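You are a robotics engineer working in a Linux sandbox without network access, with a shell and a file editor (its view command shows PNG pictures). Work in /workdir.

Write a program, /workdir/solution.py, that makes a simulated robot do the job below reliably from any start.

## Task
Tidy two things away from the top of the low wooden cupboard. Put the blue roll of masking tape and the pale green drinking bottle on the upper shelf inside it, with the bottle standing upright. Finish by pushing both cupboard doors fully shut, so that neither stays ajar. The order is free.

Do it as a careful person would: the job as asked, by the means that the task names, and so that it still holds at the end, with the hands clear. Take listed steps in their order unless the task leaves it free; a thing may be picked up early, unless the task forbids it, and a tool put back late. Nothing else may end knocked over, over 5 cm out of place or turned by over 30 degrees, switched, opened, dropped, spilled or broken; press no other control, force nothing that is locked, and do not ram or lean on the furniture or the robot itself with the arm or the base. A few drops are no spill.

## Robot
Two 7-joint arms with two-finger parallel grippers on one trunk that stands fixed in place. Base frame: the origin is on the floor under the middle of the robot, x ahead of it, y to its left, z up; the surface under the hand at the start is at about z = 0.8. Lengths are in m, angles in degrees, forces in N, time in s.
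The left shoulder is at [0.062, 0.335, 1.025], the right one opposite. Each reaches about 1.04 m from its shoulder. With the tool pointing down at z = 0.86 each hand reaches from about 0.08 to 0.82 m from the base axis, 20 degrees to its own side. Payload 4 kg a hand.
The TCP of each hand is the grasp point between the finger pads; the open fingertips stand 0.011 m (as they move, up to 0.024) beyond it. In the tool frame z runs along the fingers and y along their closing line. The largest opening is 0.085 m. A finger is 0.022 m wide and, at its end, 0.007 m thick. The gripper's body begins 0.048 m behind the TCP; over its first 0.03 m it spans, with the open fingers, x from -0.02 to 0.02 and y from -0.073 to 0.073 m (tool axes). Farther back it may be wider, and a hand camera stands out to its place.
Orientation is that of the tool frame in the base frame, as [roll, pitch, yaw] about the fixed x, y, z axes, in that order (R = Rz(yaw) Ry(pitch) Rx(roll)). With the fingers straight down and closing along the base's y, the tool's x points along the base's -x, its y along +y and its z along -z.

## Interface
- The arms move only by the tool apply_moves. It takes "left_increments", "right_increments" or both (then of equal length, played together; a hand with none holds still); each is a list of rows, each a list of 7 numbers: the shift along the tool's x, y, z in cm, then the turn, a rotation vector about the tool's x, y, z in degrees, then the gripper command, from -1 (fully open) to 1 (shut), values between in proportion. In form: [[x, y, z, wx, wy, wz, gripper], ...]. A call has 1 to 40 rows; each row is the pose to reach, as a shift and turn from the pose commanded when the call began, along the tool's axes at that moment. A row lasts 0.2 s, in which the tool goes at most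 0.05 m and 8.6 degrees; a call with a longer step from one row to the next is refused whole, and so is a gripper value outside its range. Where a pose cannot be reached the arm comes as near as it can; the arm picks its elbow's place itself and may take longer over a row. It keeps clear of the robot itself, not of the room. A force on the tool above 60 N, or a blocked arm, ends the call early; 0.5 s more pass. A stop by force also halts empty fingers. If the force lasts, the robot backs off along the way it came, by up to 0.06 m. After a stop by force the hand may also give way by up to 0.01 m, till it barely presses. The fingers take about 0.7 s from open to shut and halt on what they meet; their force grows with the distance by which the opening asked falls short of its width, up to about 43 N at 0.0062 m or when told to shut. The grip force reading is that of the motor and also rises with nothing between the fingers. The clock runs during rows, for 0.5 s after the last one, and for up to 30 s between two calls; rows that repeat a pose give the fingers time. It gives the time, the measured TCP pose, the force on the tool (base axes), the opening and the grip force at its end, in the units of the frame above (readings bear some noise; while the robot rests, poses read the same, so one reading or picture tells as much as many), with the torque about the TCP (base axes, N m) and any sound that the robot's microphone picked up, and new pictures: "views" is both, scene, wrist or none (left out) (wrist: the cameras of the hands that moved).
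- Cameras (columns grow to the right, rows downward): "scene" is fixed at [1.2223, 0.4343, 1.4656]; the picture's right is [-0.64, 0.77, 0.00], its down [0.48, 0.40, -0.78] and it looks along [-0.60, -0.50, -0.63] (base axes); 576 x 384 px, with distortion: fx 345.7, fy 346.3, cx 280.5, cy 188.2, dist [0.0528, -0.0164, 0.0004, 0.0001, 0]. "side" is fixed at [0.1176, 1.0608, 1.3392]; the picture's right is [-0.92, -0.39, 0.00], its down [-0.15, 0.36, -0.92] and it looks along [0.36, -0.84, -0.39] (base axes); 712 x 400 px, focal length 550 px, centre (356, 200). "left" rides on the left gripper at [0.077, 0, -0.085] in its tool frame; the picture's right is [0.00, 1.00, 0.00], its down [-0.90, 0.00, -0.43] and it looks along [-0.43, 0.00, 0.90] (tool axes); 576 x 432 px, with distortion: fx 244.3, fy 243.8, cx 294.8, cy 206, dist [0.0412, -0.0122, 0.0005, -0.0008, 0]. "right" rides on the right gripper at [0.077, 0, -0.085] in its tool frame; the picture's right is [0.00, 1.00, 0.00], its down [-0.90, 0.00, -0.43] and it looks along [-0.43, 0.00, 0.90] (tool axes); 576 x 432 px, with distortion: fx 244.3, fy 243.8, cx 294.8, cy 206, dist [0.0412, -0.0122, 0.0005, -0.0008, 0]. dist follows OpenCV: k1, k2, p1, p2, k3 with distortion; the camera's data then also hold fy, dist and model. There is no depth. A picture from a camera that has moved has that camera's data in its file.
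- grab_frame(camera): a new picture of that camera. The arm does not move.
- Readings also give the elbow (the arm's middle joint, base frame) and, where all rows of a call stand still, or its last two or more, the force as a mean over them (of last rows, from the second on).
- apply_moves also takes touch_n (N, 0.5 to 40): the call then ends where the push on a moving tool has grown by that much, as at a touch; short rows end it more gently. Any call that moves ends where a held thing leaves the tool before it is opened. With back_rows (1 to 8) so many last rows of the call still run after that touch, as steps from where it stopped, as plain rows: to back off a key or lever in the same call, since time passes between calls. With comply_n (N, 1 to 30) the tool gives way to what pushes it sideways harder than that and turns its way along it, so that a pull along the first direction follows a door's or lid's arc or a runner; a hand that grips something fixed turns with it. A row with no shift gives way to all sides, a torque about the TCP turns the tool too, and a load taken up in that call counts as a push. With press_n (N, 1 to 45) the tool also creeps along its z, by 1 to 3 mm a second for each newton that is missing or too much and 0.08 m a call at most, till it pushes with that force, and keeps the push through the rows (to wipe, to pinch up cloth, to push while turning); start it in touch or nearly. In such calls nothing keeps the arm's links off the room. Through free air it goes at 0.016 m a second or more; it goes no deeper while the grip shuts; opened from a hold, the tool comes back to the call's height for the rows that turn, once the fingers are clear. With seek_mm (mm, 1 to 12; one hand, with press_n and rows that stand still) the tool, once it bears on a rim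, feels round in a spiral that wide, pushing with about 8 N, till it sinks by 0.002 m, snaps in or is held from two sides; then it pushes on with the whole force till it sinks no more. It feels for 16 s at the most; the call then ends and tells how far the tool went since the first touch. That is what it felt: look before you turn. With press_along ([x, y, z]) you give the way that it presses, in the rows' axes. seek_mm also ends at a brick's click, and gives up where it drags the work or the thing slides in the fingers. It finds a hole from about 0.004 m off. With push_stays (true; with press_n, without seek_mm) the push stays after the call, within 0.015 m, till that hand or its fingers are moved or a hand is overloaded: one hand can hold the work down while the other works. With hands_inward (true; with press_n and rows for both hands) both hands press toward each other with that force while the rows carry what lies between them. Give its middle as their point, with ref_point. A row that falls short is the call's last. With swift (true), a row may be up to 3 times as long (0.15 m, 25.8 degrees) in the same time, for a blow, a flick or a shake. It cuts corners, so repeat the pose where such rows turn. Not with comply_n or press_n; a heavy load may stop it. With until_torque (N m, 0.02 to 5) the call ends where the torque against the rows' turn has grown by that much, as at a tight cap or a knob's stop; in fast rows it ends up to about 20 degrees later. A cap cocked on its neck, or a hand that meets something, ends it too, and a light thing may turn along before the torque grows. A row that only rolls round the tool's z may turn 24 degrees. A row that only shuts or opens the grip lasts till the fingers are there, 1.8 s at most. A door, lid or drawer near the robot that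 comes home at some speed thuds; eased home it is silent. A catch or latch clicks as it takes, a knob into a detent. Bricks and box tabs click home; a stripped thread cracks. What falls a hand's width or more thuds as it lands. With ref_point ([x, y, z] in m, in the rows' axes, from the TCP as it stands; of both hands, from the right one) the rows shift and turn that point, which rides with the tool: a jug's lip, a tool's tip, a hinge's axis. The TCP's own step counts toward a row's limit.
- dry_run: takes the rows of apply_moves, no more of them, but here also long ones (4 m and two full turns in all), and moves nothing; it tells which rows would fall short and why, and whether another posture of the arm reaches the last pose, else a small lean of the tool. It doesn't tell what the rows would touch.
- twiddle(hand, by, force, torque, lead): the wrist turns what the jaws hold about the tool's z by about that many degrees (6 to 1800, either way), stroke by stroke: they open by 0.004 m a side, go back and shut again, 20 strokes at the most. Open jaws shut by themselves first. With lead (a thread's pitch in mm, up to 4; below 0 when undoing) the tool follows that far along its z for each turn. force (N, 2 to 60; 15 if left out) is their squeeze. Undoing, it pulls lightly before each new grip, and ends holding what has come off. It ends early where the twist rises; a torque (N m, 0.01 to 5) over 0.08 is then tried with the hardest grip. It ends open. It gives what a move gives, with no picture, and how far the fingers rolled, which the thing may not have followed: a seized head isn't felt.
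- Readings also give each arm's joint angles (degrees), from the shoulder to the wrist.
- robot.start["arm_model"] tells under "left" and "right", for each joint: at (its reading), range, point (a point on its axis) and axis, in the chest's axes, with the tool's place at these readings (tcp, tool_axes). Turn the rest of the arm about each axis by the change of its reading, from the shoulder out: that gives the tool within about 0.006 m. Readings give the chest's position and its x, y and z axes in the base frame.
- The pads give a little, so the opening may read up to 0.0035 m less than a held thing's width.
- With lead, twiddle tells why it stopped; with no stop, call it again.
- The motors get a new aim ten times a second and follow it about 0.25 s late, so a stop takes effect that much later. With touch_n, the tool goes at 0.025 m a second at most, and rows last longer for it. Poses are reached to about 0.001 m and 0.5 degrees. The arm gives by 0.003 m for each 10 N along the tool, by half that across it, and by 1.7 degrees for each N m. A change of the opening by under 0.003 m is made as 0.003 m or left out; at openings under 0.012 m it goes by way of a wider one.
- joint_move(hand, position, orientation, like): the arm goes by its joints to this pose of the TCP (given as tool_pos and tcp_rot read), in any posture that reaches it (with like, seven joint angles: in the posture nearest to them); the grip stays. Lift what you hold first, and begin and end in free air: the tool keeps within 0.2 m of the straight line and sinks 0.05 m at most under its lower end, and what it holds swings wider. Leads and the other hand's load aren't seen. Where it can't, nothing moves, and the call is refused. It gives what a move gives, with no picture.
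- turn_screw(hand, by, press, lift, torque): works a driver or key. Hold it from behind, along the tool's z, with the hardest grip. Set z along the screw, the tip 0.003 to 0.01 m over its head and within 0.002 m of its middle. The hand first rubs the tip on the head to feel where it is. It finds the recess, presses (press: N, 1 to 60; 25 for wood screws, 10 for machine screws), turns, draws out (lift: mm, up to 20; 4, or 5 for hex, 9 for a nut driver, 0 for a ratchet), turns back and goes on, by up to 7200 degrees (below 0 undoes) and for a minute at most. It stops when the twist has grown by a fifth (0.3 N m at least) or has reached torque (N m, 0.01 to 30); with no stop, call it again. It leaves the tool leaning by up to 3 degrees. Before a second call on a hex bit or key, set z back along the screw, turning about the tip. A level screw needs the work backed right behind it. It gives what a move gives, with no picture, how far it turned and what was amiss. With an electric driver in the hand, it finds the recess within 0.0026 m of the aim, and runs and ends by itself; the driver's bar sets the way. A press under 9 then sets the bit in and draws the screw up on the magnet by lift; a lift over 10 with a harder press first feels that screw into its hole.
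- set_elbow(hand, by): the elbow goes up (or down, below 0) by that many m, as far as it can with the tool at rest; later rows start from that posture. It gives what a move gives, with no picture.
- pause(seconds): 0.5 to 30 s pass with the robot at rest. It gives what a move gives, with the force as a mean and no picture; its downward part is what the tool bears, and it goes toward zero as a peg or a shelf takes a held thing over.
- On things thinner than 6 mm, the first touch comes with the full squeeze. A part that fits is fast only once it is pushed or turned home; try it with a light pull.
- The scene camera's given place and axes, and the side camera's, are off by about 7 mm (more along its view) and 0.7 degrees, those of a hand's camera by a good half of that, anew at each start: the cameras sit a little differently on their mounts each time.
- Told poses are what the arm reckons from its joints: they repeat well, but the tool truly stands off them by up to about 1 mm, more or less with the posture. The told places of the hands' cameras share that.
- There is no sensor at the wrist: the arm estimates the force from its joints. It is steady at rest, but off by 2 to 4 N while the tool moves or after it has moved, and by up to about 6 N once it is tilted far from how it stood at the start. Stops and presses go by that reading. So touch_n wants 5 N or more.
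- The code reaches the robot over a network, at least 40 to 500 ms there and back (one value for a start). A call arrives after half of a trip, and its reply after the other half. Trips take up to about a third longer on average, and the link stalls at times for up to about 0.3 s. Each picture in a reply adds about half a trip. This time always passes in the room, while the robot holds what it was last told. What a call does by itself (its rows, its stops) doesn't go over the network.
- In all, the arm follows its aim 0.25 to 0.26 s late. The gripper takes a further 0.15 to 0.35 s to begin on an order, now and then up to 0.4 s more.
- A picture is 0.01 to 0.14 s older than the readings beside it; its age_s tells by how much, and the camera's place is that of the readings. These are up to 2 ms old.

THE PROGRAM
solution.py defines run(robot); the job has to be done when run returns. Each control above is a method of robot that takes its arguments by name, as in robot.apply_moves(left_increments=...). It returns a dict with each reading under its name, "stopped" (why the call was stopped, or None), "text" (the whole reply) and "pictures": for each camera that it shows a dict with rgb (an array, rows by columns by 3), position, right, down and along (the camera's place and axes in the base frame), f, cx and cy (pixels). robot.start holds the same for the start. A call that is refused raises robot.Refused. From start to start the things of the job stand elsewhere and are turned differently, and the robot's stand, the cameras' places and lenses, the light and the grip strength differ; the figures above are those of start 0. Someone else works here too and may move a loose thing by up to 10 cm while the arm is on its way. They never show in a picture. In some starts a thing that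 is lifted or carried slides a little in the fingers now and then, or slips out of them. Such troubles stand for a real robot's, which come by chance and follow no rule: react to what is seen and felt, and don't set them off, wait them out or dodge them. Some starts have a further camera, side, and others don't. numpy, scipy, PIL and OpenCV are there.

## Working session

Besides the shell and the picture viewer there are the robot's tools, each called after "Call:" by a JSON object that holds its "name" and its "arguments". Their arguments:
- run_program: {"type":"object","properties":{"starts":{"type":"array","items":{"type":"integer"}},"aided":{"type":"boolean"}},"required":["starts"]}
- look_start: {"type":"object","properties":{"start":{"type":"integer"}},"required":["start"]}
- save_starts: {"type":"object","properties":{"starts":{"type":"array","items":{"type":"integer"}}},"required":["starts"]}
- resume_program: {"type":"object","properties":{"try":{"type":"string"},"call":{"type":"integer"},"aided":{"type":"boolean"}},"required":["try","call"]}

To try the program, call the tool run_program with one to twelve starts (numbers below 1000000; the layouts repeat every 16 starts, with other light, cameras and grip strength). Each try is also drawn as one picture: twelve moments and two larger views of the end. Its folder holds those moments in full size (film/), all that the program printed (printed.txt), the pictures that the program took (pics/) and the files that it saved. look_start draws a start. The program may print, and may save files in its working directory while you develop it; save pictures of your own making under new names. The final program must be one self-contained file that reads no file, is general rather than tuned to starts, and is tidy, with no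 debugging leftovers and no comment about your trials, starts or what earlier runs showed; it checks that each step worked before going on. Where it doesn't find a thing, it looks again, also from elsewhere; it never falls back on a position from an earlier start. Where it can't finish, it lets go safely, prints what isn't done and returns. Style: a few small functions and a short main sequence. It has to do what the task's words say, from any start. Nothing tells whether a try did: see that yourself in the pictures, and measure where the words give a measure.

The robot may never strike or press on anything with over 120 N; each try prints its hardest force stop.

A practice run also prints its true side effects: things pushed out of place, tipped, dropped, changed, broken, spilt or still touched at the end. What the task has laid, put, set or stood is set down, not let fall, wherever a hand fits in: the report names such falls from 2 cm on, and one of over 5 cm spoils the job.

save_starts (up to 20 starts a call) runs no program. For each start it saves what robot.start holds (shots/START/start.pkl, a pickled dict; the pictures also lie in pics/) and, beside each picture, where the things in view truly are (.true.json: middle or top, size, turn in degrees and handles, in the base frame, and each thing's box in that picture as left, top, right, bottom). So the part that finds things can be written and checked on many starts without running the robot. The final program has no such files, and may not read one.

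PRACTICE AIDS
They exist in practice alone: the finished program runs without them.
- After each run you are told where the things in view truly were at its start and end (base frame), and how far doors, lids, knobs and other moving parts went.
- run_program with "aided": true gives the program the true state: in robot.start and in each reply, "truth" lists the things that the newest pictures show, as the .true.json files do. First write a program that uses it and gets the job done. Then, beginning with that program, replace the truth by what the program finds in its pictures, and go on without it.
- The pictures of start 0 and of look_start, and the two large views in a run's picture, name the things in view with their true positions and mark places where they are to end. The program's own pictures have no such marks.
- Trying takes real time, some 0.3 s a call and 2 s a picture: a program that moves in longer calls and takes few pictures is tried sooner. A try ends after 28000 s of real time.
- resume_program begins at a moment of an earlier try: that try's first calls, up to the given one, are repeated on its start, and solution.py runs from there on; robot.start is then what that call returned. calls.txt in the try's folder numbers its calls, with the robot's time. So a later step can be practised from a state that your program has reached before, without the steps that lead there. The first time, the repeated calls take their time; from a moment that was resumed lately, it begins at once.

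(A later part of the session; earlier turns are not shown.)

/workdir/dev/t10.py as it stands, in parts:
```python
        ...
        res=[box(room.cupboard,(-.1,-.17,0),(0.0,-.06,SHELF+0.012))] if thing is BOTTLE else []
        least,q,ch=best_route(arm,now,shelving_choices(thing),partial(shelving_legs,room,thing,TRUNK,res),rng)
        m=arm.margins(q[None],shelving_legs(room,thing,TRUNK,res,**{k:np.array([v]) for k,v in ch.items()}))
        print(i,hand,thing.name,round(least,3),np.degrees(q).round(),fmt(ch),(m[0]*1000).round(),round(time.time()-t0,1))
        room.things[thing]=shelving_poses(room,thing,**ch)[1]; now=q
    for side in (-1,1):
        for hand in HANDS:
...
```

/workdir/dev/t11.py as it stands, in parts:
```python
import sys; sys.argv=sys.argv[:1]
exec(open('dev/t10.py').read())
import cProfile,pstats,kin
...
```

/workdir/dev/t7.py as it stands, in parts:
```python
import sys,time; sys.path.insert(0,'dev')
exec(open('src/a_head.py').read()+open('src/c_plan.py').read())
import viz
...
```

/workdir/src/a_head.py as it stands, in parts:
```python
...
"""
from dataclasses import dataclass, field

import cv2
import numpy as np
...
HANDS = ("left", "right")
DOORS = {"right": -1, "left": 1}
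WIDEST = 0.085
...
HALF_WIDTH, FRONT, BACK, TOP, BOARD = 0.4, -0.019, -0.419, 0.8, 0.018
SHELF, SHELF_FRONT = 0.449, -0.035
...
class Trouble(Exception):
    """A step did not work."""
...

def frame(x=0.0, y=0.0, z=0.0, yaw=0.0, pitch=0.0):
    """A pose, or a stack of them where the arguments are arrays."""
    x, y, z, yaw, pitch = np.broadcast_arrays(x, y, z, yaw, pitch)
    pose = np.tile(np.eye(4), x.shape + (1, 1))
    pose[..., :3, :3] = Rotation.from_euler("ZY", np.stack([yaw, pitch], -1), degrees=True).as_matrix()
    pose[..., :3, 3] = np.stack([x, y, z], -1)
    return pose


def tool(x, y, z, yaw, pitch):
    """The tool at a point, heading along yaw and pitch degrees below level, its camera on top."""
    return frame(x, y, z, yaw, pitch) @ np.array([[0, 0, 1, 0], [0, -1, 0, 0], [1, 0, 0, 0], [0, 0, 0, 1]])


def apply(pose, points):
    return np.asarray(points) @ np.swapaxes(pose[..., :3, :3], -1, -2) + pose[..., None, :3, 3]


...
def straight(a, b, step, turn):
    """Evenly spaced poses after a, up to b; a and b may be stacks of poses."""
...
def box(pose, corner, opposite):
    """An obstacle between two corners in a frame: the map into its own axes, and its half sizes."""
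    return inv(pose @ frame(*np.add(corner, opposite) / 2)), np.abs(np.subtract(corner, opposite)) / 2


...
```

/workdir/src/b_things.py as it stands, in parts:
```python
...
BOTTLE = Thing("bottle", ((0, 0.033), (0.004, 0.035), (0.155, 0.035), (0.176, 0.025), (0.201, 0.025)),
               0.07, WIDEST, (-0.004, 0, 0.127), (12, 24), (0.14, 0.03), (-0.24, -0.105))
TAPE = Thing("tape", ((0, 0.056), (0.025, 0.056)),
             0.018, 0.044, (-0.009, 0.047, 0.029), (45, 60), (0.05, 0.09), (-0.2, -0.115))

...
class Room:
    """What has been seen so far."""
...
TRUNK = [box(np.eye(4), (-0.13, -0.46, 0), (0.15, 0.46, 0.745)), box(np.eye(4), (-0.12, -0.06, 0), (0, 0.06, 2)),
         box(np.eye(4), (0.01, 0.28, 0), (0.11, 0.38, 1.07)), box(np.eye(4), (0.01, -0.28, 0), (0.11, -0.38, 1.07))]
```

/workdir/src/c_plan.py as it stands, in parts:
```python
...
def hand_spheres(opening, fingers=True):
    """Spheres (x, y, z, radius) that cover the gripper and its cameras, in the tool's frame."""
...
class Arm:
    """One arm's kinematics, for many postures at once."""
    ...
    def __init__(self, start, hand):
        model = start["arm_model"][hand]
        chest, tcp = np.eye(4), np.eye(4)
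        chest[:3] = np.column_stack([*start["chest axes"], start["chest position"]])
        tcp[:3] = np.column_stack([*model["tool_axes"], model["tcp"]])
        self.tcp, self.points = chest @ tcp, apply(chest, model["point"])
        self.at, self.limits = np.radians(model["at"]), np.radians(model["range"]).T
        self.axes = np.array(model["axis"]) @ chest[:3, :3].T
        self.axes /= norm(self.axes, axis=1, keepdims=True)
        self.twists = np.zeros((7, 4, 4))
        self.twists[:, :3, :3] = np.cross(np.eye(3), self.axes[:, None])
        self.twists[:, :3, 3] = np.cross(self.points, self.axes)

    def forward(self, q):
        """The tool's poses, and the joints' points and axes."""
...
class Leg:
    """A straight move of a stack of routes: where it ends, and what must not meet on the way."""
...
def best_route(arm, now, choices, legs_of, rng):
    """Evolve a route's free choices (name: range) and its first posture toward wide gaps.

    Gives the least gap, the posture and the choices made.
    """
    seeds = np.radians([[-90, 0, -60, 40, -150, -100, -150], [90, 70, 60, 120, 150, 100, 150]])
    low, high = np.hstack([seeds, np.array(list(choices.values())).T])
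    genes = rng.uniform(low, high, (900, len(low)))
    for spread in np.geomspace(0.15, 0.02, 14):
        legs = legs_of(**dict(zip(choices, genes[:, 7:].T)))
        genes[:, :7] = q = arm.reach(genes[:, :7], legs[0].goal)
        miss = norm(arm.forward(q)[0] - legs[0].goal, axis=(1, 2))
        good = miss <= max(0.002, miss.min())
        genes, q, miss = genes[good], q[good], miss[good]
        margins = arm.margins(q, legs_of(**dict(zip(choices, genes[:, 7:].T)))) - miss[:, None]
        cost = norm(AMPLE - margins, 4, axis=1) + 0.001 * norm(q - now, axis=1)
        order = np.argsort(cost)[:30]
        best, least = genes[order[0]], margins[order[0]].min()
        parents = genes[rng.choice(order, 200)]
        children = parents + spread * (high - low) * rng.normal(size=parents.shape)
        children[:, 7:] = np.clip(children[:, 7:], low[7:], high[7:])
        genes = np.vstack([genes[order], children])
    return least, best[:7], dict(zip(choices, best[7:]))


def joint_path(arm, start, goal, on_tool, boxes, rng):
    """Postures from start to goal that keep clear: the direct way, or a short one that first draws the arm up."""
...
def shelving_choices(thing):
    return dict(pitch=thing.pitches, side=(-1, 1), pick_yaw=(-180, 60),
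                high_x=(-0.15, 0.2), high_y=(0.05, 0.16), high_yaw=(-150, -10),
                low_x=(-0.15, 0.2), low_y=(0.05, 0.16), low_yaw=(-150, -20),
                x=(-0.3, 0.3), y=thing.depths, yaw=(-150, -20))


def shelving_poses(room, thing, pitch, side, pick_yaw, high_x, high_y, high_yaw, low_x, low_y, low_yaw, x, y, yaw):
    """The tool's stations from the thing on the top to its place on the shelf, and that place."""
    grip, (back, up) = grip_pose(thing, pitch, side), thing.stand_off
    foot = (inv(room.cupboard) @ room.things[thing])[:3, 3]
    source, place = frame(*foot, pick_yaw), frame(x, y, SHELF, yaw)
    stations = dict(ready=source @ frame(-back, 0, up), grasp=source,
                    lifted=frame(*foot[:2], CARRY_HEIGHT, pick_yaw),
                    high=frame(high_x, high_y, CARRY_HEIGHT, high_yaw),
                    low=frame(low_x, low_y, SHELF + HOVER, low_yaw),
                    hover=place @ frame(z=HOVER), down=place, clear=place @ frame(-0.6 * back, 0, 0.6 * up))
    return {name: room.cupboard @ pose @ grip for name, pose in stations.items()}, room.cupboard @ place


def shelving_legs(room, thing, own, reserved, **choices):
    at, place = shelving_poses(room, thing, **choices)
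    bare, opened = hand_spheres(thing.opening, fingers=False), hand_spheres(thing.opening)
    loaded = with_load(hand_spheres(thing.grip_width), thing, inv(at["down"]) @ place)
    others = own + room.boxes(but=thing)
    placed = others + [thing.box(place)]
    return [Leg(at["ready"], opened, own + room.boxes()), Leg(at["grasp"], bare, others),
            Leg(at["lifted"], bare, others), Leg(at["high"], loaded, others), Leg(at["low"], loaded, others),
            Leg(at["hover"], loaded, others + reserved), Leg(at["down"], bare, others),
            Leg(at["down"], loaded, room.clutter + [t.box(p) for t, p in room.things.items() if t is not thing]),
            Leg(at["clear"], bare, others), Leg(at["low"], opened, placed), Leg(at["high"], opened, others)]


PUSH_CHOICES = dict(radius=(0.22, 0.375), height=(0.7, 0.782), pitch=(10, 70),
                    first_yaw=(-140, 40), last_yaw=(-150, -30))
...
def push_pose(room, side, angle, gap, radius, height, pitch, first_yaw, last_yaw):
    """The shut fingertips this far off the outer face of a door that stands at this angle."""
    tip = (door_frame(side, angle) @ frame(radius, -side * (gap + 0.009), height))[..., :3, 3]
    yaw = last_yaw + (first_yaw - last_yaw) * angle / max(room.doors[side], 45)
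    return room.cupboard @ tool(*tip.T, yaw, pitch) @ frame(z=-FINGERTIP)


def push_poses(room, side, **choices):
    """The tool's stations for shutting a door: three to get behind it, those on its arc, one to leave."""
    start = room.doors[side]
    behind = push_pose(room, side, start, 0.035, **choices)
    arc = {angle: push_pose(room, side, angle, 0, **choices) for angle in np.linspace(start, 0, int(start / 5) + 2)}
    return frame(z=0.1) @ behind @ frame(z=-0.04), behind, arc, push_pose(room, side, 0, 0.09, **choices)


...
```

```bash
cd /workdir; python3 - <<'E'
s=open('src/c_plan.py').read()
s=s.replace('''        chest, tcp = np.eye(4), np.eye(4)
        chest[:3] = np.column_stack([*start["chest axes"], start["chest position"]])
        tcp[:3] = np.column_stack([*model["tool_axes"], model["tcp"]])
        self.tcp, self.points = chest @ tcp, apply(chest, model["point"])
''','''        chest = placed(start["chest position"], Rotation.from_matrix(np.transpose(start["chest axes"])))
        self.tcp = chest @ placed(model["tcp"], Rotation.from_matrix(np.transpose(model["tool_axes"])))
        self.points = apply(chest, model["point"])
''')
s=s.replace("def shelving_legs(room, thing, own, reserved, **choices):","def shelving_legs(room, thing, own, **choices):")
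s=s.replace("others + reserved","others").replace("    placed = others + [thing.box(place)]\n","    after = others + [thing.box(place)]\n").replace("opened, placed)","opened, after)")
s=s.replace("x=(-0.3, 0.3), y=thing.depths","x=(-0.08, 0.08), y=thing.depths")
open('src/c_plan.py','w').write(s)
s=open('src/a_head.py').read()
old=s[s.index('def frame('):s.index('def tool(')]
new='''def placed(position, rotation):
    pose = np.tile(np.eye(4), np.shape(position)[:-1] + (1, 1))
    pose[..., :3, :3], pose[..., :3, 3] = rotation.as_matrix(), position
    return pose


def frame(x=0.0, y=0.0, z=0.0, yaw=0.0, pitch=0.0):
    """A pose, or a stack of them where the arguments are arrays."""
    values = np.stack(np.broadcast_arrays(x, y, z, yaw, pitch), -1)
    return placed(values[..., :3], Rotation.from_euler("ZY", values[..., 3:], degrees=True))


'''
s=s.replace(old,new); open('src/a_head.py','w').write(s)
s=open('src/b_things.py').read()
s=s.replace("(-0.24, -0.105))","(-0.29, -0.24))").replace("(-0.2, -0.115))","(-0.15, -0.11))")
open('src/b_things.py','w').write(s)
s=open('dev/t10.py').read()
s=s.replace("TRUNK,res)","TRUNK)").replace("TRUNK,res,","TRUNK,").replace("for side in (-1,1):","for side in ():")
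open('dev/t10.py','w').write(s)
E
(python3 dev/t10.py 0 2 5 6 13 14 15 1 > /tmp/a.txt & python3 dev/t10.py 3 4 7 8 9 10 11 12 > /tmp/b.txt; wait); cat /tmp/a.txt /tmp/b.txt
```

```text
0 right bottle 0.015 [  74.   43.   14.  105.   43.   84. -149.] pitch=21.2 side=-0.137 pick_yaw=-62.7 high_x=0.2 high_y=0.16 high_yaw=-21.6 low_x=0.2 low_y=0.143 low_yaw=-22.9 x=-0.0676 y=-0.244 yaw=-84.4 [37. 25. 37. 40. 29. 15. 21. 23. 25. 15. 33.] 6.6
0 right tape 0.037 [  19.   40.   22.   95.   20.   79. -138.] pitch=45.3 side=-0.619 pick_yaw=-130 high_x=0.0568 high_y=0.0932 high_yaw=-69.6 low_x=0.136 low_y=0.138 low_yaw=-21.8 x=0.012 y=-0.111 yaw=-88.3 [40. 39. 40. 40. 40. 37. 38. 38. 40. 36. 40.] 7.0
2 right bottle 0.02 [  38.   54.   15.   80.   52.   86. -134.] pitch=18.5 side=-0.754 pick_yaw=-83.5 high_x=0.00595 high_y=0.159 high_yaw=-52.8 low_x=0.191 low_y=0.0607 low_yaw=-29.4 x=-0.0514 y=-0.24 yaw=-80 [40. 40. 40. 40. 30. 18. 22. 32. 32. 25. 39.] 6.4
2 right tape 0.035 [  23.   41.   22.   86.   17.   76. -128.] pitch=53.9 side=1 pick_yaw=-117 high_x=-0.0174 high_y=0.11 high_yaw=-60.8 low_x=-0.0117 low_y=0.0648 low_yaw=-55.5 x=-0.0172 y=-0.11 yaw=-71.2 [40. 40. 40. 40. 40. 37. 40. 37. 40. 35. 40.] 6.8
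5 right bottle 0.023 [  63.   49.   29.   97. -141.  -80.   43.] pitch=19.9 side=0.927 pick_yaw=-78.6 high_x=-0.0102 high_y=0.0503 high_yaw=-33.2 low_x=0.2 low_y=0.0874 low_yaw=-30.9 x=-0.0574 y=-0.24 yaw=-82.7 [40. 40. 40. 40. 30. 23. 29. 34. 40. 30. 24.] 6.1
5 right tape 0.036 [  17.   34.   20.  105.   38.   59. -126.] pitch=46.3 side=-0.0604 pick_yaw=-102 high_x=-0.0595 high_y=0.0973 high_yaw=-66.8 low_x=0.112 low_y=0.139 low_yaw=-33.5 x=0.0138 y=-0.113 yaw=-89.5 [40. 40. 40. 40. 39. 38. 39. 39. 40. 36. 39.] 7.3
6 right bottle 0.025 [  53.   49.   20.   97.   47.   82. -142.] pitch=18 side=-0.994 pick_yaw=-79.2 high_x=-0.0696 high_y=0.0853 high_yaw=-62.5 low_x=0.189 low_y=0.0697 low_yaw=-30 x=-0.063 y=-0.24 yaw=-85.3 [40. 39. 40. 39. 31. 25. 28. 28. 30. 25. 34.] 6.2
6 right tape 0.036 [  23.   36.   18.  101.   29.   70. -135.] pitch=45.6 side=0.458 pick_yaw=-112 high_x=-0.0219 high_y=0.0953 high_yaw=-44.5 low_x=0.109 low_y=0.0999 low_yaw=-20.5 x=0.00495 y=-0.111 yaw=-61.7 [40. 39. 40. 40. 40. 38. 39. 40. 40. 36. 40.] 6.7
13 right bottle 0.024 [  65.   58.   28.   73.   34.   92. -128.] pitch=21.1 side=0.85 pick_yaw=-75.7 high_x=0.139 high_y=0.0692 high_yaw=-30.6 low_x=0.173 low_y=0.0538 low_yaw=-33.5 x=-0.0592 y=-0.24 yaw=-85.8 [33. 40. 40. 40. 33. 24. 31. 33. 39. 29. 31.] 5.8
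13 right tape 0.037 [ 32.  36.  37. 100.  22.  44. -94.] pitch=53.8 side=-0.776 pick_yaw=-76.7 high_x=0.0491 high_y=0.146 high_yaw=-60.6 low_x=0.0506 low_y=0.0831 low_yaw=-76.7 x=0.00636 y=-0.112 yaw=-98.7 [40. 40. 40. 40. 39. 38. 40. 39. 40. 37. 39.] 6.6
14 right bottle 0.01 [  61.   58.   46.   83.   11.   99. -129.] pitch=22.8 side=0.943 pick_yaw=-112 high_x=-0.111 high_y=0.0598 high_yaw=-32.3 low_x=0.19 low_y=0.0611 low_yaw=-24.9 x=-0.0336 y=-0.246 yaw=-81.1 [21. 33. 40. 33. 29. 10. 14. 36. 38. 22. 28.] 6.4
14 right tape 0.036 [   5.   44.   20.   83.   24.   77. -127.] pitch=47.6 side=0.902 pick_yaw=-128 high_x=-0.00161 high_y=0.0848 high_yaw=-44.3 low_x=0.0875 low_y=0.0606 low_yaw=-26.8 x=-0.0258 y=-0.112 yaw=-55.7 [40. 40. 40. 40. 38. 38. 40. 39. 40. 36. 40.] 6.9
15 right bottle 0.013 [  68.   59.   36.   74.   22.   98. -129.] pitch=21.9 side=-0.309 pick_yaw=-89.1 high_x=-0.149 high_y=0.106 high_yaw=-57.2 low_x=0.187 low_y=0.0708 low_yaw=-37.1 x=-0.0542 y=-0.25 yaw=-86.9 [22. 34. 40. 40. 29. 13. 24. 37. 40. 25. 23.] 5.8
15 right tape 0.036 [  24.   40.   38.   93.   -0.   83. -139.] pitch=52.7 side=-0.364 pick_yaw=-153 high_x=-0.0699 high_y=0.0697 high_yaw=-88.4 low_x=0.0924 low_y=0.156 low_yaw=-20.9 x=-0.0174 y=-0.11 yaw=-107 [40. 40. 40. 40. 40. 38. 39. 39. 40. 36. 40.] 7.1
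1 left bottle 0.035 [-16.  47.   9.  98.  69. -61. -37.] pitch=18.2 side=-0.0177 pick_yaw=-78.6 high_x=0.0853 high_y=0.141 high_yaw=-61.1 low_x=0.162 low_y=0.116 low_yaw=-51.1 x=-0.0536 y=-0.24 yaw=-80.5 [40. 40. 40. 39. 38. 35. 35. 35. 38. 40. 38.] 6.5
1 left tape 0.037 [ 22.  43.  36.  94.  95. -58. -68.] pitch=45 side=0.931 pick_yaw=-98.4 high_x=0.0829 high_y=0.107 high_yaw=-85.9 low_x=-0.145 low_y=0.108 low_yaw=-132 x=0.0234 y=-0.113 yaw=-56.9 [40. 39. 40. 40. 40. 38. 39. 40. 40. 37. 40.] 6.7
3 left bottle 0.035 [-25.  45.   8. 104. 105. -85. -30.] pitch=18 side=0.966 pick_yaw=-115 high_x=0.0727 high_y=0.0939 high_yaw=-76.7 low_x=0.088 low_y=0.113 low_yaw=-93 x=-0.0514 y=-0.24 yaw=-82.4 [40. 40. 40. 40. 40. 35. 39. 39. 40. 40. 40.] 6.3
3 left tape 0.037 [ 30.  51.  28.  69. 111. -53. -94.] pitch=49.5 side=0.638 pick_yaw=-108 high_x=-0.016 high_y=0.148 high_yaw=-66.9 low_x=-0.15 low_y=0.136 low_yaw=-121 x=0.0244 y=-0.113 yaw=-63.5 [40. 40. 40. 40. 40. 38. 40. 39. 40. 37. 40.] 6.6
4 left bottle 0.035 [ 54.  56.  50. 101.   2. -32. -43.] pitch=17.9 side=-0.794 pick_yaw=-51.1 high_x=0.0937 high_y=0.075 high_yaw=-88.9 low_x=0.0798 low_y=0.148 low_yaw=-70.3 x=-0.0518 y=-0.241 yaw=-82.1 [40. 40. 40. 37. 40. 35. 39. 39. 40. 40. 40.] 6.6
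4 left tape 0.038 [ 52.  34.  43. 117.  69. -33. -68.] pitch=45 side=0.633 pick_yaw=-80.3 high_x=0.0272 high_y=0.119 high_yaw=-76 low_x=-0.149 low_y=0.136 low_yaw=-103 x=0.0241 y=-0.112 yaw=-49.6 [40. 39. 33. 40. 40. 38. 39. 40. 40. 40. 40.] 6.7
7 left bottle 0.035 [-17.  42.   1. 111. 111. -81. -26.] pitch=18.3 side=-0.00339 pick_yaw=-131 high_x=0.2 high_y=0.129 high_yaw=-57.2 low_x=-0.0076 low_y=0.105 low_yaw=-78.6 x=-0.0479 y=-0.24 yaw=-82.4 [40. 40. 40. 40. 40. 35. 39. 39. 40. 40. 40.] 6.4
7 left tape 0.038 [ 44.  53.  38.  73.  96. -53. -90.] pitch=45.2 side=-0.826 pick_yaw=-110 high_x=0.0842 high_y=0.153 high_yaw=-92 low_x=-0.0968 low_y=0.158 low_yaw=-136 x=0.0131 y=-0.113 yaw=-89.4 [40. 39. 40. 40. 40. 38. 39. 39. 40. 38. 40.] 6.7
8 left bottle 0.034 [  2.  49.   7.  93. 101. -81. -38.] pitch=18.5 side=0.544 pick_yaw=-136 high_x=-0.145 high_y=0.0587 high_yaw=-126 low_x=0.136 low_y=0.0555 low_yaw=-45.6 x=-0.0575 y=-0.24 yaw=-81.4 [40. 40. 40. 36. 40. 34. 35. 34. 37. 40. 40.] 6.7
8 left tape 0.038 [  32.   58.   40.   60.  100.  -52. -105.] pitch=46.2 side=0.65 pick_yaw=-94.2 high_x=-0.0415 high_y=0.148 high_yaw=-80.1 low_x=-0.0592 low_y=0.105 low_yaw=-74.7 x=0.0218 y=-0.121 yaw=-53 [40. 39. 40. 38. 40. 38. 40. 40. 40. 38. 40.] 6.1
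9 left bottle 0.035 [-35.  41.   4. 115. 100. -77. -24.] pitch=18.4 side=-0.18 pick_yaw=-101 high_x=0.123 high_y=0.059 high_yaw=-59.9 low_x=0.114 low_y=0.128 low_yaw=-68.2 x=-0.0352 y=-0.24 yaw=-81.3 [40. 40. 40. 40. 40. 35. 39. 39. 40. 40. 40.] 6.3
9 left tape 0.037 [ 26.  47.  23.  75. 117. -64. -77.] pitch=51 side=-0.614 pick_yaw=-128 high_x=0.129 high_y=0.126 high_yaw=-81 low_x=0.144 low_y=0.141 low_yaw=-71.6 x=-0.0141 y=-0.11 yaw=-109 [40. 40. 40. 40. 40. 37. 40. 37. 40. 37. 40.] 6.7
10 left bottle 0.035 [  71.   45.   10.  105. -109.  -73.   32.] pitch=17.4 side=-1 pick_yaw=-11.4 high_x=0.2 high_y=0.0863 high_yaw=-29.2 low_x=0.0606 low_y=0.0904 low_yaw=-79.3 x=-0.0372 y=-0.24 yaw=-79.7 [40. 40. 40. 39. 40. 35. 38. 38. 40. 40. 40.] 6.2
10 left tape 0.037 [ 53.  50.  35.  72. -38.  29.  14.] pitch=52.5 side=-0.609 pick_yaw=-68.9 high_x=-0.0336 high_y=0.0794 high_yaw=-95.9 low_x=0.109 low_y=0.159 low_yaw=-94.9 x=0.0229 y=-0.111 yaw=-94 [40. 40. 40. 40. 40. 38. 40. 39. 40. 38. 40.] 6.0
11 left bottle 0.035 [ 47.  46. -16. 104. -96. -86.  30.] pitch=18.7 side=0.00724 pick_yaw=-10.4 high_x=0.122 high_y=0.136 high_yaw=-10 low_x=0.166 low_y=0.0874 low_yaw=-28.2 x=-0.0544 y=-0.24 yaw=-83.2 [40. 40. 40. 40. 40. 35. 36. 36. 40. 40. 40.] 6.2
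11 left tape 0.037 [  6.  56. -32.  60.  29.  33.  -3.] pitch=52.2 side=-0.841 pick_yaw=-78.5 high_x=0.184 high_y=0.149 high_yaw=-10 low_x=0.0376 low_y=0.134 low_yaw=-84.2 x=0.0255 y=-0.122 yaw=-99.1 [40. 40. 40. 40. 40. 38. 39. 39. 40. 39. 40.] 6.4
12 left bottle 0.035 [-19.  49.  -3.  93. 105. -77. -39.] pitch=17.7 side=0.488 pick_yaw=-121 high_x=0.186 high_y=0.118 high_yaw=-51.1 low_x=0.123 low_y=0.133 low_yaw=-60.1 x=-0.024 y=-0.24 yaw=-77 [40. 40. 40. 40. 40. 35. 38. 38. 40. 40. 40.] 6.6
12 left tape 0.036 [ 29.  34.  13.  98. 119. -46. -75.] pitch=52.5 side=-0.873 pick_yaw=-126 high_x=0.156 high_y=0.0947 high_yaw=-103 low_x=0.00556 low_y=0.132 low_yaw=-118 x=0.0272 y=-0.11 yaw=-88.4 [40. 40. 40. 40. 40. 36. 40. 36. 40. 37. 40.] 7.0
```

```bash
cd /workdir; sed -i 's/(-0.29, -0.24))/(-0.27, -0.215))/' src/b_things.py; sed -i 's/np.geomspace(0.15, 0.02, 14)/np.geomspace(0.15, 0.01, 22)/' src/c_plan.py
(python3 dev/t10.py 0 2 5 6 > /tmp/a.txt & python3 dev/t10.py 13 14 15 1 > /tmp/b.txt; wait); cat /tmp/a.txt /tmp/b.txt
```

```text
0 right bottle 0.032 [  76.   47.   23.   98. -143.  -85.   38.] pitch=21.3 side=0.35 pick_yaw=-68.6 high_x=-0.0554 high_y=0.0859 high_yaw=-21.7 low_x=0.196 low_y=0.0855 low_yaw=-26.4 x=-0.0475 y=-0.215 yaw=-86.7 [40. 40. 40. 40. 38. 32. 35. 40. 40. 36. 36.] 9.0
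0 right tape 0.031 [ 41.  44.  61. 103.  -1.  54. -91.] pitch=53.5 side=0.612 pick_yaw=-103 high_x=-0.135 high_y=0.108 high_yaw=-59.7 low_x=0.0509 low_y=0.0583 low_yaw=-27.9 x=0.0334 y=-0.11 yaw=-57.5 [40. 40. 40. 40. 39. 31. 38. 31. 40. 34. 40.] 9.9
2 right bottle 0.031 [  38.   49.   12.   89. -124.  -80.   43.] pitch=21.7 side=-0.248 pick_yaw=-78.1 high_x=-0.000122 high_y=0.0738 high_yaw=-55.8 low_x=0.2 low_y=0.0832 low_yaw=-24.9 x=-0.049 y=-0.215 yaw=-84.7 [40. 40. 40. 40. 37. 31. 31. 38. 40. 31. 34.] 9.5
2 right tape 0.032 [  26.   35.   11.   99. -147.  -68.   49.] pitch=50 side=0.571 pick_yaw=-96.2 high_x=-0.0996 high_y=0.0883 high_yaw=-67.5 low_x=0.0383 low_y=0.0509 low_yaw=-46.1 x=0.0333 y=-0.11 yaw=-59.6 [40. 40. 40. 40. 39. 32. 35. 32. 40. 35. 40.] 9.6
5 right bottle 0.032 [  58.   52.   27.   88.   36.   86. -134.] pitch=21 side=0.849 pick_yaw=-84.9 high_x=0.0552 high_y=0.145 high_yaw=-18.8 low_x=0.168 low_y=0.0643 low_yaw=-35.9 x=-0.0409 y=-0.217 yaw=-86 [40. 40. 40. 40. 38. 32. 37. 38. 40. 35. 38.] 9.1
5 right tape 0.03 [  19.   42.   34.   89.   20.   57. -102.] pitch=51.6 side=0.13 pick_yaw=-98.4 high_x=-0.0501 high_y=0.149 high_yaw=-38.9 low_x=-0.148 low_y=0.0685 low_yaw=-104 x=0.0341 y=-0.11 yaw=-54.1 [40. 40. 40. 40. 40. 30. 40. 30. 40. 36. 40.] 10.6
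6 right bottle 0.022 [  66.   49.   39.  103.   38.   68. -132.] pitch=21.5 side=-0.25 pick_yaw=-75.6 high_x=0.0429 high_y=0.145 high_yaw=-19.9 low_x=0.177 low_y=0.0637 low_yaw=-34.4 x=-0.0429 y=-0.239 yaw=-85.8 [40. 40. 40. 40. 31. 22. 30. 38. 40. 29. 38.] 9.3
6 right tape 0.037 [  34.   35.   39.  104.    6.   73. -133.] pitch=53.4 side=-0.222 pick_yaw=-134 high_x=0.00157 high_y=0.145 high_yaw=-49.2 low_x=0.065 low_y=0.124 low_yaw=-62.4 x=0.0246 y=-0.112 yaw=-96.6 [40. 40. 40. 40. 39. 38. 39. 39. 40. 37. 40.] 10.3
13 right bottle 0.032 [  69.   41.   11.  109. -123.  -77.   31.] pitch=21.4 side=-0.414 pick_yaw=-50.8 high_x=0.0134 high_y=0.0957 high_yaw=-57.3 low_x=0.193 low_y=0.0846 low_yaw=-30.6 x=-0.0482 y=-0.221 yaw=-85.1 [40. 40. 40. 40. 37. 32. 35. 39. 40. 35. 40.] 8.9
13 right tape 0.033 [  17.   36.   10.   96. -139.  -56.   64.] pitch=50.9 side=-0.865 pick_yaw=-81 high_x=-0.0377 high_y=0.0568 high_yaw=-76.7 low_x=0.0869 low_y=0.153 low_yaw=-47.7 x=0.0299 y=-0.11 yaw=-97.4 [40. 40. 40. 40. 39. 33. 34. 33. 37. 37. 40.] 9.6
14 right bottle 0.028 [  65.   46.   27.   98.   24.   90. -143.] pitch=23.7 side=0.547 pick_yaw=-95.4 high_x=0.0103 high_y=0.0669 high_yaw=-40.9 low_x=0.197 low_y=0.07 low_yaw=-24.4 x=-0.0498 y=-0.216 yaw=-85.2 [38. 35. 37. 40. 31. 28. 30. 37. 38. 29. 27.] 9.5
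14 right tape 0.029 [  25.   43.   48.   95.    3.   73. -119.] pitch=51.9 side=-0.94 pick_yaw=-137 high_x=-0.0398 high_y=0.132 high_yaw=-29.3 low_x=0.0576 low_y=0.0562 low_yaw=-57 x=0.0367 y=-0.11 yaw=-77 [40. 40. 40. 40. 40. 29. 35. 29. 40. 34. 40.] 10.2
15 right bottle 0.033 [  71.   46.   13.  100. -138.  -88.   32.] pitch=19.5 side=0.325 pick_yaw=-67.6 high_x=-0.00793 high_y=0.159 high_yaw=-18.4 low_x=0.193 low_y=0.0803 low_yaw=-28 x=-0.0508 y=-0.215 yaw=-85.3 [40. 40. 40. 40. 39. 34. 33. 36. 40. 36. 39.] 9.1
15 right tape 0.032 [  11.   44.   35.   83.    3.   83. -132.] pitch=53.7 side=0.966 pick_yaw=-151 high_x=0.0359 high_y=0.146 high_yaw=-15.7 low_x=-0.109 low_y=0.05 low_yaw=-84.9 x=0.0324 y=-0.11 yaw=-59.7 [40. 40. 40. 40. 40. 32. 40. 32. 40. 36. 40.] 10.1
1 left bottle 0.035 [ 38.  44.  20. 109. -50. -42.  12.] pitch=18.5 side=-0.311 pick_yaw=-28.9 high_x=0.113 high_y=0.0608 high_yaw=-24.1 low_x=0.191 low_y=0.126 low_yaw=-35.2 x=-0.0333 y=-0.217 yaw=-73.6 [40. 40. 40. 39. 40. 35. 39. 39. 40. 40. 40.] 9.3
1 left tape 0.027 [ 72.  54.  81. 106. -79.  44.  40.] pitch=54.9 side=0.214 pick_yaw=-46.7 high_x=-0.0503 high_y=0.0958 high_yaw=-80 low_x=0.027 low_y=0.0618 low_yaw=-45.9 x=0.0376 y=-0.11 yaw=-59.3 [40. 40. 40. 30. 40. 27. 39. 27. 39. 35. 40.] 10.4
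```

```bash
cd /workdir; cat > src/e_job.py <<'E'

# ---------------------------------------------------------------- moving the robot

PARKED = np.radians([0, 0, 0, 25, 0, 45, 0])  # upright over the shoulder


def rod(a, b, radius):
    """A box round the link from a to b."""
    x, y, z = b - a
    along = frame(*a, np.degrees(np.arctan2(y, x)), -np.degrees(np.arctan2(z, np.hypot(x, y))))
    return box(along, (-radius, -radius, -radius), (norm(b - a) + radius, radius, radius))


class Job:
    """The robot, its latest readings and what is known of the room."""

    def __init__(self, robot):
        self.robot, self.now, self.room = robot, robot.start, None
        self.arms = {hand: Arm(robot.start, hand) for hand in HANDS}
        self.openings = dict.fromkeys(HANDS, WIDEST)  # as last asked
        self.rng = np.random.default_rng(0)

    def pose(self, hand):
        turn = Rotation.from_euler("xyz", self.now[f"{hand}_tcp_rot"], degrees=True)
        return placed(self.now[f"{hand}_tool_pos"], turn)

    def posture(self, hand):
        return np.radians(self.now[f"{hand}_joint angles"])

    def own_boxes(self, hand, parked=False):
        """The parts of the robot that this hand keeps off; with parked, as if the other arm were away."""
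        if parked:
            return TRUNK
        other, = set(HANDS) - {hand}
        (pose,), (points,), _ = self.arms[other].forward(self.posture(other)[None])
        return TRUNK + [rod(points[1], points[3], 0.06), rod(points[3], points[5], 0.06),
                        box(pose, (-0.07, -0.075, -0.3), (0.11, 0.075, 0.02))]

    def rows(self, hand, poses, **options):
        """Play poses in one call; tells whether it was stopped."""
        local = inv(self.pose(hand)) @ poses
        turns = Rotation.from_matrix(local[:, :3, :3]).as_rotvec(degrees=True)
        grips = np.full(len(poses), 1 - 2 * self.openings[hand] / WIDEST)
        rows = np.column_stack([100 * local[:, :3, 3], turns, grips])
        self.now = self.robot.apply_moves(**{f"{hand}_increments": rows.tolist()}, **options)
        log(self, hand, 'rows', len(rows), options, goal=poses[-1])
        return bool(self.now["stopped"])

    def move(self, hand, *goals, step=0.03):
        """Go straight from goal to goal."""
        for goal in goals:
            poses = straight(self.pose(hand), goal, step, 200 * step)
            for first in range(0, len(poses), 40):
                if self.rows(hand, poses[first:first + 40]):
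                    raise Trouble(f"the {hand} arm was stopped: {self.now['stopped']}")
            if norm(self.pose(hand) - goal) > 0.06:
                raise Trouble(f"the {hand} arm fell short")

    def feel(self, hand, goal, force):
        """Creep toward the goal; tells whether something pushed back with this force."""
        return self.rows(hand, straight(self.pose(hand), goal, 0.002, 2)[:40], touch_n=force)

    def grip(self, hand, opening):
        self.openings[hand] = opening
        self.rows(hand, np.array([self.pose(hand)] * 2))

    def swing(self, hand, goal):
        """Take the empty hand to a posture, by the joints."""
        arm, on_tool = self.arms[hand], hand_spheres(self.openings[hand])
        boxes = self.own_boxes(hand) + self.room.boxes()
        for corner in joint_path(arm, self.posture(hand), goal, on_tool, boxes, self.rng):
            start = self.posture(hand)
            for q in np.linspace(start, corner, int(np.abs(corner - start).max() / 0.7) + 2)[1:]:
                pose = arm.forward(q[None])[0][0]
                angles = Rotation.from_matrix(pose[:3, :3]).as_euler("xyz", degrees=True)
                try:
                    self.now = self.robot.joint_move(hand=hand, position=pose[:3, 3].tolist(),
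                                                     orientation=angles.tolist(), like=np.degrees(q).tolist())
                except self.robot.Refused as e:
                    print('REFUSED', hand, np.degrees(self.posture(hand)).round(), np.degrees(q).round(), e)
                    continue
                log(self, hand, 'jm', np.degrees(q).round(), goal=pose)
                if self.now["stopped"]:
                    raise Trouble(f"the {hand} arm was stopped: {self.now['stopped']}")
        if np.abs(self.posture(hand) - goal).max() > 0.2:
            raise Trouble(f"the {hand} arm did not get to its posture")

    def park(self, hand):
        """Draw the arm up, out of the other's way."""
        goal = np.where(np.arange(7) % 2, PARKED, self.posture(hand))
        if np.abs(self.posture(hand) - goal).max() > 0.2:
            goal[0], goal[2] = 0, 0
            self.swing(hand, goal)

    def look(self, camera):
        self.seen = self.robot.grab_frame(camera=camera)
        return self.seen["pictures"][camera]

    def plan(self, hand, choices, legs_of):
        """A route for one hand; legs_of(own, **choices) gives its legs."""
        gap, posture, route = best_route(self.arms[hand], self.posture(hand), choices,
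                                         partial(legs_of, self.own_boxes(hand, parked=True)), self.rng)
        print('plan', hand, round(gap, 3), np.degrees(posture).round(), {k: round(float(v), 3) for k, v in route.items()})
        return gap, posture, route

    def begin(self, hand, posture):
        """Make room for one arm and take it to the start of its route."""
        other, = set(HANDS) - {hand}
        self.park(other)
        self.swing(hand, posture)
E
cat > src/f_probe.py <<'E'

def log(job, hand, *what, goal=None):
    r = job.now
    err = np.round(1000 * (job.pose(hand) - goal)[:3, 3], 1) if goal is not None else ''
    print(f"{r['clock']:.1f}", hand, *what, 'err', err, 'q', np.round(r[hand + '_joint angles']), 'F', r[hand + '_ft_force'], 'op', r[hand + '_opening'], r['stopped'] or '', r.get('sound', ''))


def truth_of(reply):
    return {t['name']: t for t in reply.get('truth', [])}


NAMES = {BOTTLE: 'green drinking bottle', TAPE: 'masking tape'}
COUNT = [0]


def snap(job, hand, tag):
    pic = job.look(hand)
    th = truth_of(job.seen)
    COUNT[0] += 1
    import pickle
    pickle.dump(dict(pic=pic, truth=th, tool=job.pose(hand), hand=hand, tag=tag, cupboard=job.room.cupboard, opening=job.now[hand + '_opening'],
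                     things={t.name: p for t, p in job.room.things.items()}), open(f'snap_{COUNT[0]:03d}_{tag}.pkl', 'wb'))
    print('  snap', tag, {k[:14]: (v.get('centre'), v.get('tilt', v.get('now'))) for k, v in th.items() if k in NAMES.values() or 'door' in k})
    return th


def locate(job, hand, thing, tag):
    th = snap(job, hand, tag)
    if NAMES[thing] not in th:
        print('not seen'); return 0
    t = th[NAMES[thing]]
    new = frame(*t['centre'][:2], t['foot_top_z'][0])
    shift = norm((new - job.room.things[thing])[:3, 3])
    job.room.things[thing] = new
    return shift


VIEW_CHOICES = dict(x=(-0.15, 0.05), y=(0.26, 0.32), z=(1.14, 1.2))
CAMERA = frame(0.077, 0, -0.085, pitch=-25.5)


def view_pose(room, x, y, z):
    yaw = np.degrees(np.arctan2(-0.2 - y, 0 - x))
    return room.cupboard @ tool(x, y, z, yaw, 38) @ inv(CAMERA)


def survey(job):
    th = truth_of(job.now)
    a, b = (np.array(th[f'{s} store cupboard door']['pivot'][:2]) for s in HANDS)
    C = frame(*(a + b) / 2, 0, th['top store cupboard shelf']['yaw'] + 180)
    room = job.room = Room(C, {-1: 60., 1: 60.})
    for thing, name in NAMES.items():
        room.things[thing] = frame(*th[name]['centre'][:2], TOP)
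    room.clutter = [box(C, (s * .122, -.215, 0), (s * .27, -.11, SHELF + .08)) for s in (-1, 1)]
    gap, posture, route = job.plan('left', VIEW_CHOICES, lambda own, **c: [Leg(view_pose(room, **c), hand_spheres(WIDEST), own + room.boxes())])
    job.begin('left', posture)
    for thing in NAMES:
        locate(job, 'left', thing, 'overview')


def shelve(job, thing):
    room = job.room
    hand = min(HANDS, key=lambda h: norm(job.arms[h].points[1, :2] - room.cupboard[:2, 3]))
    gap, posture, route = job.plan(hand, shelving_choices(thing), partial(shelving_legs, room, thing))
    job.grip(hand, thing.opening)
    job.begin(hand, posture)
    while True:
        moved = locate(job, hand, thing, thing.name + '_above')
        at, place = shelving_poses(room, thing, **route)
        if moved > 0.01:
            print('MOVED', moved)
            gap, posture, route = job.plan(hand, shelving_choices(thing), partial(shelving_legs, room, thing))
            job.begin(hand, posture)
            continue
        for name in ('ready', 'near', 'grasp'):
            job.move(hand, at[name])
            moved = locate(job, hand, thing, thing.name + '_' + name)
            if moved > 0.003:
                print('MOVED', moved)
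                job.move(hand, at['ready'], at['above'])
                gap, posture, route = job.plan(hand, shelving_choices(thing), partial(shelving_legs, room, thing))
                job.begin(hand, posture)
                break
        else:
            break
    job.grip(hand, 0)
    snap(job, hand, thing.name + '_shut')
    for name in ('lifted', 'high', 'low', 'hover'):
        job.move(hand, at[name])
        snap(job, hand, thing.name + '_' + name)
    job.move(hand, frame(z=0.015) @ at['down'])
    touched = job.feel(hand, frame(z=-0.02) @ at['down'], 6)
    print('touch', touched, (job.pose(hand) - at['down'])[:3, 3], job.now['text'])
    snap(job, hand, thing.name + '_down')
    job.grip(hand, thing.opening)
    room.things[thing] = place
    job.move(hand, at['clear'], step=0.015)
    locate(job, hand, thing, thing.name + '_clear')
    job.move(hand, at['low'], at['high'])
    snap(job, hand, thing.name + '_out')


def shut(job, side):
    room, hand = job.room, 'left'
    gap, posture, route = job.plan(hand, PUSH_CHOICES, partial(push_legs, room, side))
    job.grip(hand, 0)
    job.begin(hand, posture)
    snap(job, hand, f'door{side}_above')
    above, behind, arc, clear = push_poses(room, side, **route)
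    job.move(hand, behind)
    snap(job, hand, f'door{side}_behind')
    start = room.doors[side]
    poses = np.array([push_pose(room, side, a, 0, **route) for a in np.linspace(start + 5, 4, 38)])
    job.rows(hand, poses)
    snap(job, hand, f'door{side}_4')
    touched = job.feel(hand, push_pose(room, side, 0, -0.02, **route), 12)
    print('touch', touched, (inv(room.cupboard) @ job.pose(hand) - inv(room.cupboard) @ push_pose(room, side, 0, 0, **route))[:3, 3], job.now['text'])
    snap(job, hand, f'door{side}_0')
    room.doors[side] = 0.
    job.move(hand, clear)
    snap(job, hand, f'door{side}_clear')


def run(robot):
    np.set_printoptions(precision=4, suppress=True, linewidth=200)
    job = Job(robot)
    try:
        survey(job)
        for thing in (BOTTLE, TAPE):
            shelve(job, thing)
        for side in DOORS.values():
            shut(job, side)
    except Trouble as e:
        print('TROUBLE', e)
E
python3 - <<'E'
s=open('/workdir/src/a_head.py').read()
s=s.replace("from dataclasses import dataclass, field\n","from dataclasses import dataclass, field\nfrom functools import partial\n")
open('/workdir/src/a_head.py','w').write(s)
s=open('/workdir/src/c_plan.py').read()
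s=s.replace("stations = dict(ready=source @ frame(-back, 0, up), grasp=source,","stations = dict(above=source @ frame(-back - 0.03, 0, up + 0.12), ready=source @ frame(-back, 0, up),\n                    near=source @ frame(-0.5 * back, 0, 0.5 * up), grasp=source,")
s=s.replace('''return [Leg(at["ready"], opened, own + room.boxes()), Leg(at["grasp"], bare, others),''','''return [Leg(at["above"], opened, own + room.boxes()), Leg(at["ready"], opened, own + room.boxes()),
            Leg(at["grasp"], bare, others),''')
open('/workdir/src/c_plan.py','w').write(s)
E
cat src/a_head.py src/b_things.py src/c_plan.py src/e_job.py src/f_probe.py > solution.py; python3 -c "import solution"
```

```text
(no output)
```

Call:
{"name": "run_program", "arguments": {"starts": [0,1], "aided": true}}

```text
start 0: the program ran to its end; ended at 12 s after 4 calls; force stops 0; side effects: none; picture: runs/010_start0/film.png
truly, at the start (base frame, m): masking tape middle [0.409, -0.524, 0.812], turned 128.0 degrees; top store cupboard shelf top [0.65, -0.445, 0.449], turned 180.0 degrees; green drinking bottle middle [0.454, -0.302, 0.899], turned 149.0 degrees; left store cupboard door middle [0.941, -0.06, 0.441], turned to 60.0 degrees (shut 0.0, open 108.0); right store cupboard door middle [0.359, -0.06, 0.441], turned to 60.0 degrees (shut 0.0, open 108.0); bottle cap middle [0.454, -0.302, 0.99], turned 149.0 degrees
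truly, at the end (base frame, m): masking tape middle [0.409, -0.524, 0.812], turned 128.0 degrees; top store cupboard shelf top [0.65, -0.445, 0.449], turned 180.0 degrees; green drinking bottle middle [0.454, -0.302, 0.899], turned 149.0 degrees; left store cupboard door middle [0.941, -0.06, 0.441], turned to 60.0 degrees (shut 0.0, open 108.0); right store cupboard door middle [0.359, -0.06, 0.441], turned to 60.0 degrees (shut 0.0, open 108.0); bottle cap middle [0.454, -0.302, 0.99], turned 149.0 degrees
truly, parts that move: left store cupboard door turns from 0 (shut) to 108 (open) degrees: 60 at the start, 60 to 60 on the way, 60 at the end; right store cupboard door turns from 0 (shut) to 108 (open) degrees: 60 at the start, 60 to 60 on the way, 60 at the end
plan left 0.04 [-15.  59. -34.  66. -54.  68. 113.] {'x': 0.013, 'y': 0.316, 'z': 1.141}
3.1 right jm [ 90. -20.  59.  67.  27.  73. 142.] err [0.  0.2 0.3] q [ 90. -19.  60.  67.  26.  73. 142.] F [0.4, 1.3, -1.4] op 0.0851  
5.2 right jm [ 62.  -3.  43.  44.  19.  47. 143.] err [ 0.3  0.8 -0.3] q [ 61.  -3.  42.  44.  18.  47. 143.] F [0.5, 1.1, -2.7] op 0.0851  
8.1 right jm [ 31.  -3.  28.  22.  35.  59. 142.] err [ 1.5  1.1 -0.9] q [ 38.  -4.  31.  23.  39.  59. 141.] F [1.1, -0.2, -4.2] op 0.0851  
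11.5 right jm [  0.   0.   0.  25.  36.  45. 141.] err [ 0.2 -0.1 -0.3] q [ 23.  -0.  22.  25.  36.  46. 141.] F [2.2, 0.6, -3.4] op 0.0851  
TROUBLE the right arm did not get to its posture

start 1: the program ran to its end; ended at 7 s after 3 calls; force stops 0; side effects: none; picture: runs/010_start1/film.png
truly, at the start (base frame, m): masking tape middle [0.684, 0.08, 0.812], turned 11.0 degrees; top store cupboard shelf top [0.88, 0.11, 0.449], turned -135.0 degrees; green drinking bottle middle [0.877, 0.271, 0.899], turned 43.0 degrees; left store cupboard door middle [0.814, 0.588, 0.441], turned to 60.0 degrees (shut 0.0, open 108.0); right store cupboard door middle [0.402, 0.176, 0.441], turned to 60.0 degrees (shut 0.0, open 108.0)
truly, at the end (base frame, m): masking tape middle [0.684, 0.08, 0.812], turned 11.0 degrees; top store cupboard shelf top [0.88, 0.11, 0.449], turned -135.0 degrees; green drinking bottle middle [0.877, 0.271, 0.899], turned 43.0 degrees; left store cupboard door middle [0.814, 0.588, 0.441], turned to 60.0 degrees (shut 0.0, open 108.0); right store cupboard door middle [0.402, 0.176, 0.441], turned to 60.0 degrees (shut 0.0, open 108.0)
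truly, parts that move: left store cupboard door turns from 0 (shut) to 108 (open) degrees: 60 at the start, 60 to 60 on the way, 60 at the end; right store cupboard door turns from 0 (shut) to 108 (open) degrees: 60 at the start, 60 to 60 on the way, 60 at the end
plan left 0.04 [ 90. -63.  99.  93. -18.  51.  92.] {'x': 0.05, 'y': 0.32, 'z': 1.2}
3.5 right jm [  19.  -11.   11.   46.   -0.   78. -152.] err [-0.2  0.1 -0.1] q [  18.  -12.   11.   46.   -1.   78. -152.] F [0.1, -2.5, -0.9] op 0.0851  
5.2 right jm [  11.   -3.   14.   34.  -16.   62. -160.] err [ 0.4  0.4 -0.4] q [  17.   -3.   19.   34.  -14.   62. -161.] F [-1.0, -1.5, -1.5] op 0.0851  
6.9 right jm [   0.    0.    0.   25.   -3.   45. -156.] err [-0.4 -0.4 -0.4] q [  16.   -0.   16.   26.   -3.   45. -156.] F [-0.4, -2.9, 0.2] op 0.0851  
TROUBLE the right arm did not get to its posture
```

```bash
cd /workdir; python3 - <<'E'
s=open('/workdir/src/e_job.py').read()
s=s.replace('''        if np.abs(self.posture(hand) - goal).max() > 0.2:
            raise Trouble''','''        reached, meant = arm.forward(np.array([self.posture(hand), goal]))[1]
        if np.abs(reached - meant).max() > 0.04:
            raise Trouble''')
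open('/workdir/src/e_job.py','w').write(s)
E
cat > dev/probe.sh <<'E'
cd /workdir; cat src/a_head.py src/b_things.py src/c_plan.py src/e_job.py src/f_probe.py > solution.py; python3 -c "import solution"
E
sh dev/probe.sh
```

```text
(no output)
```

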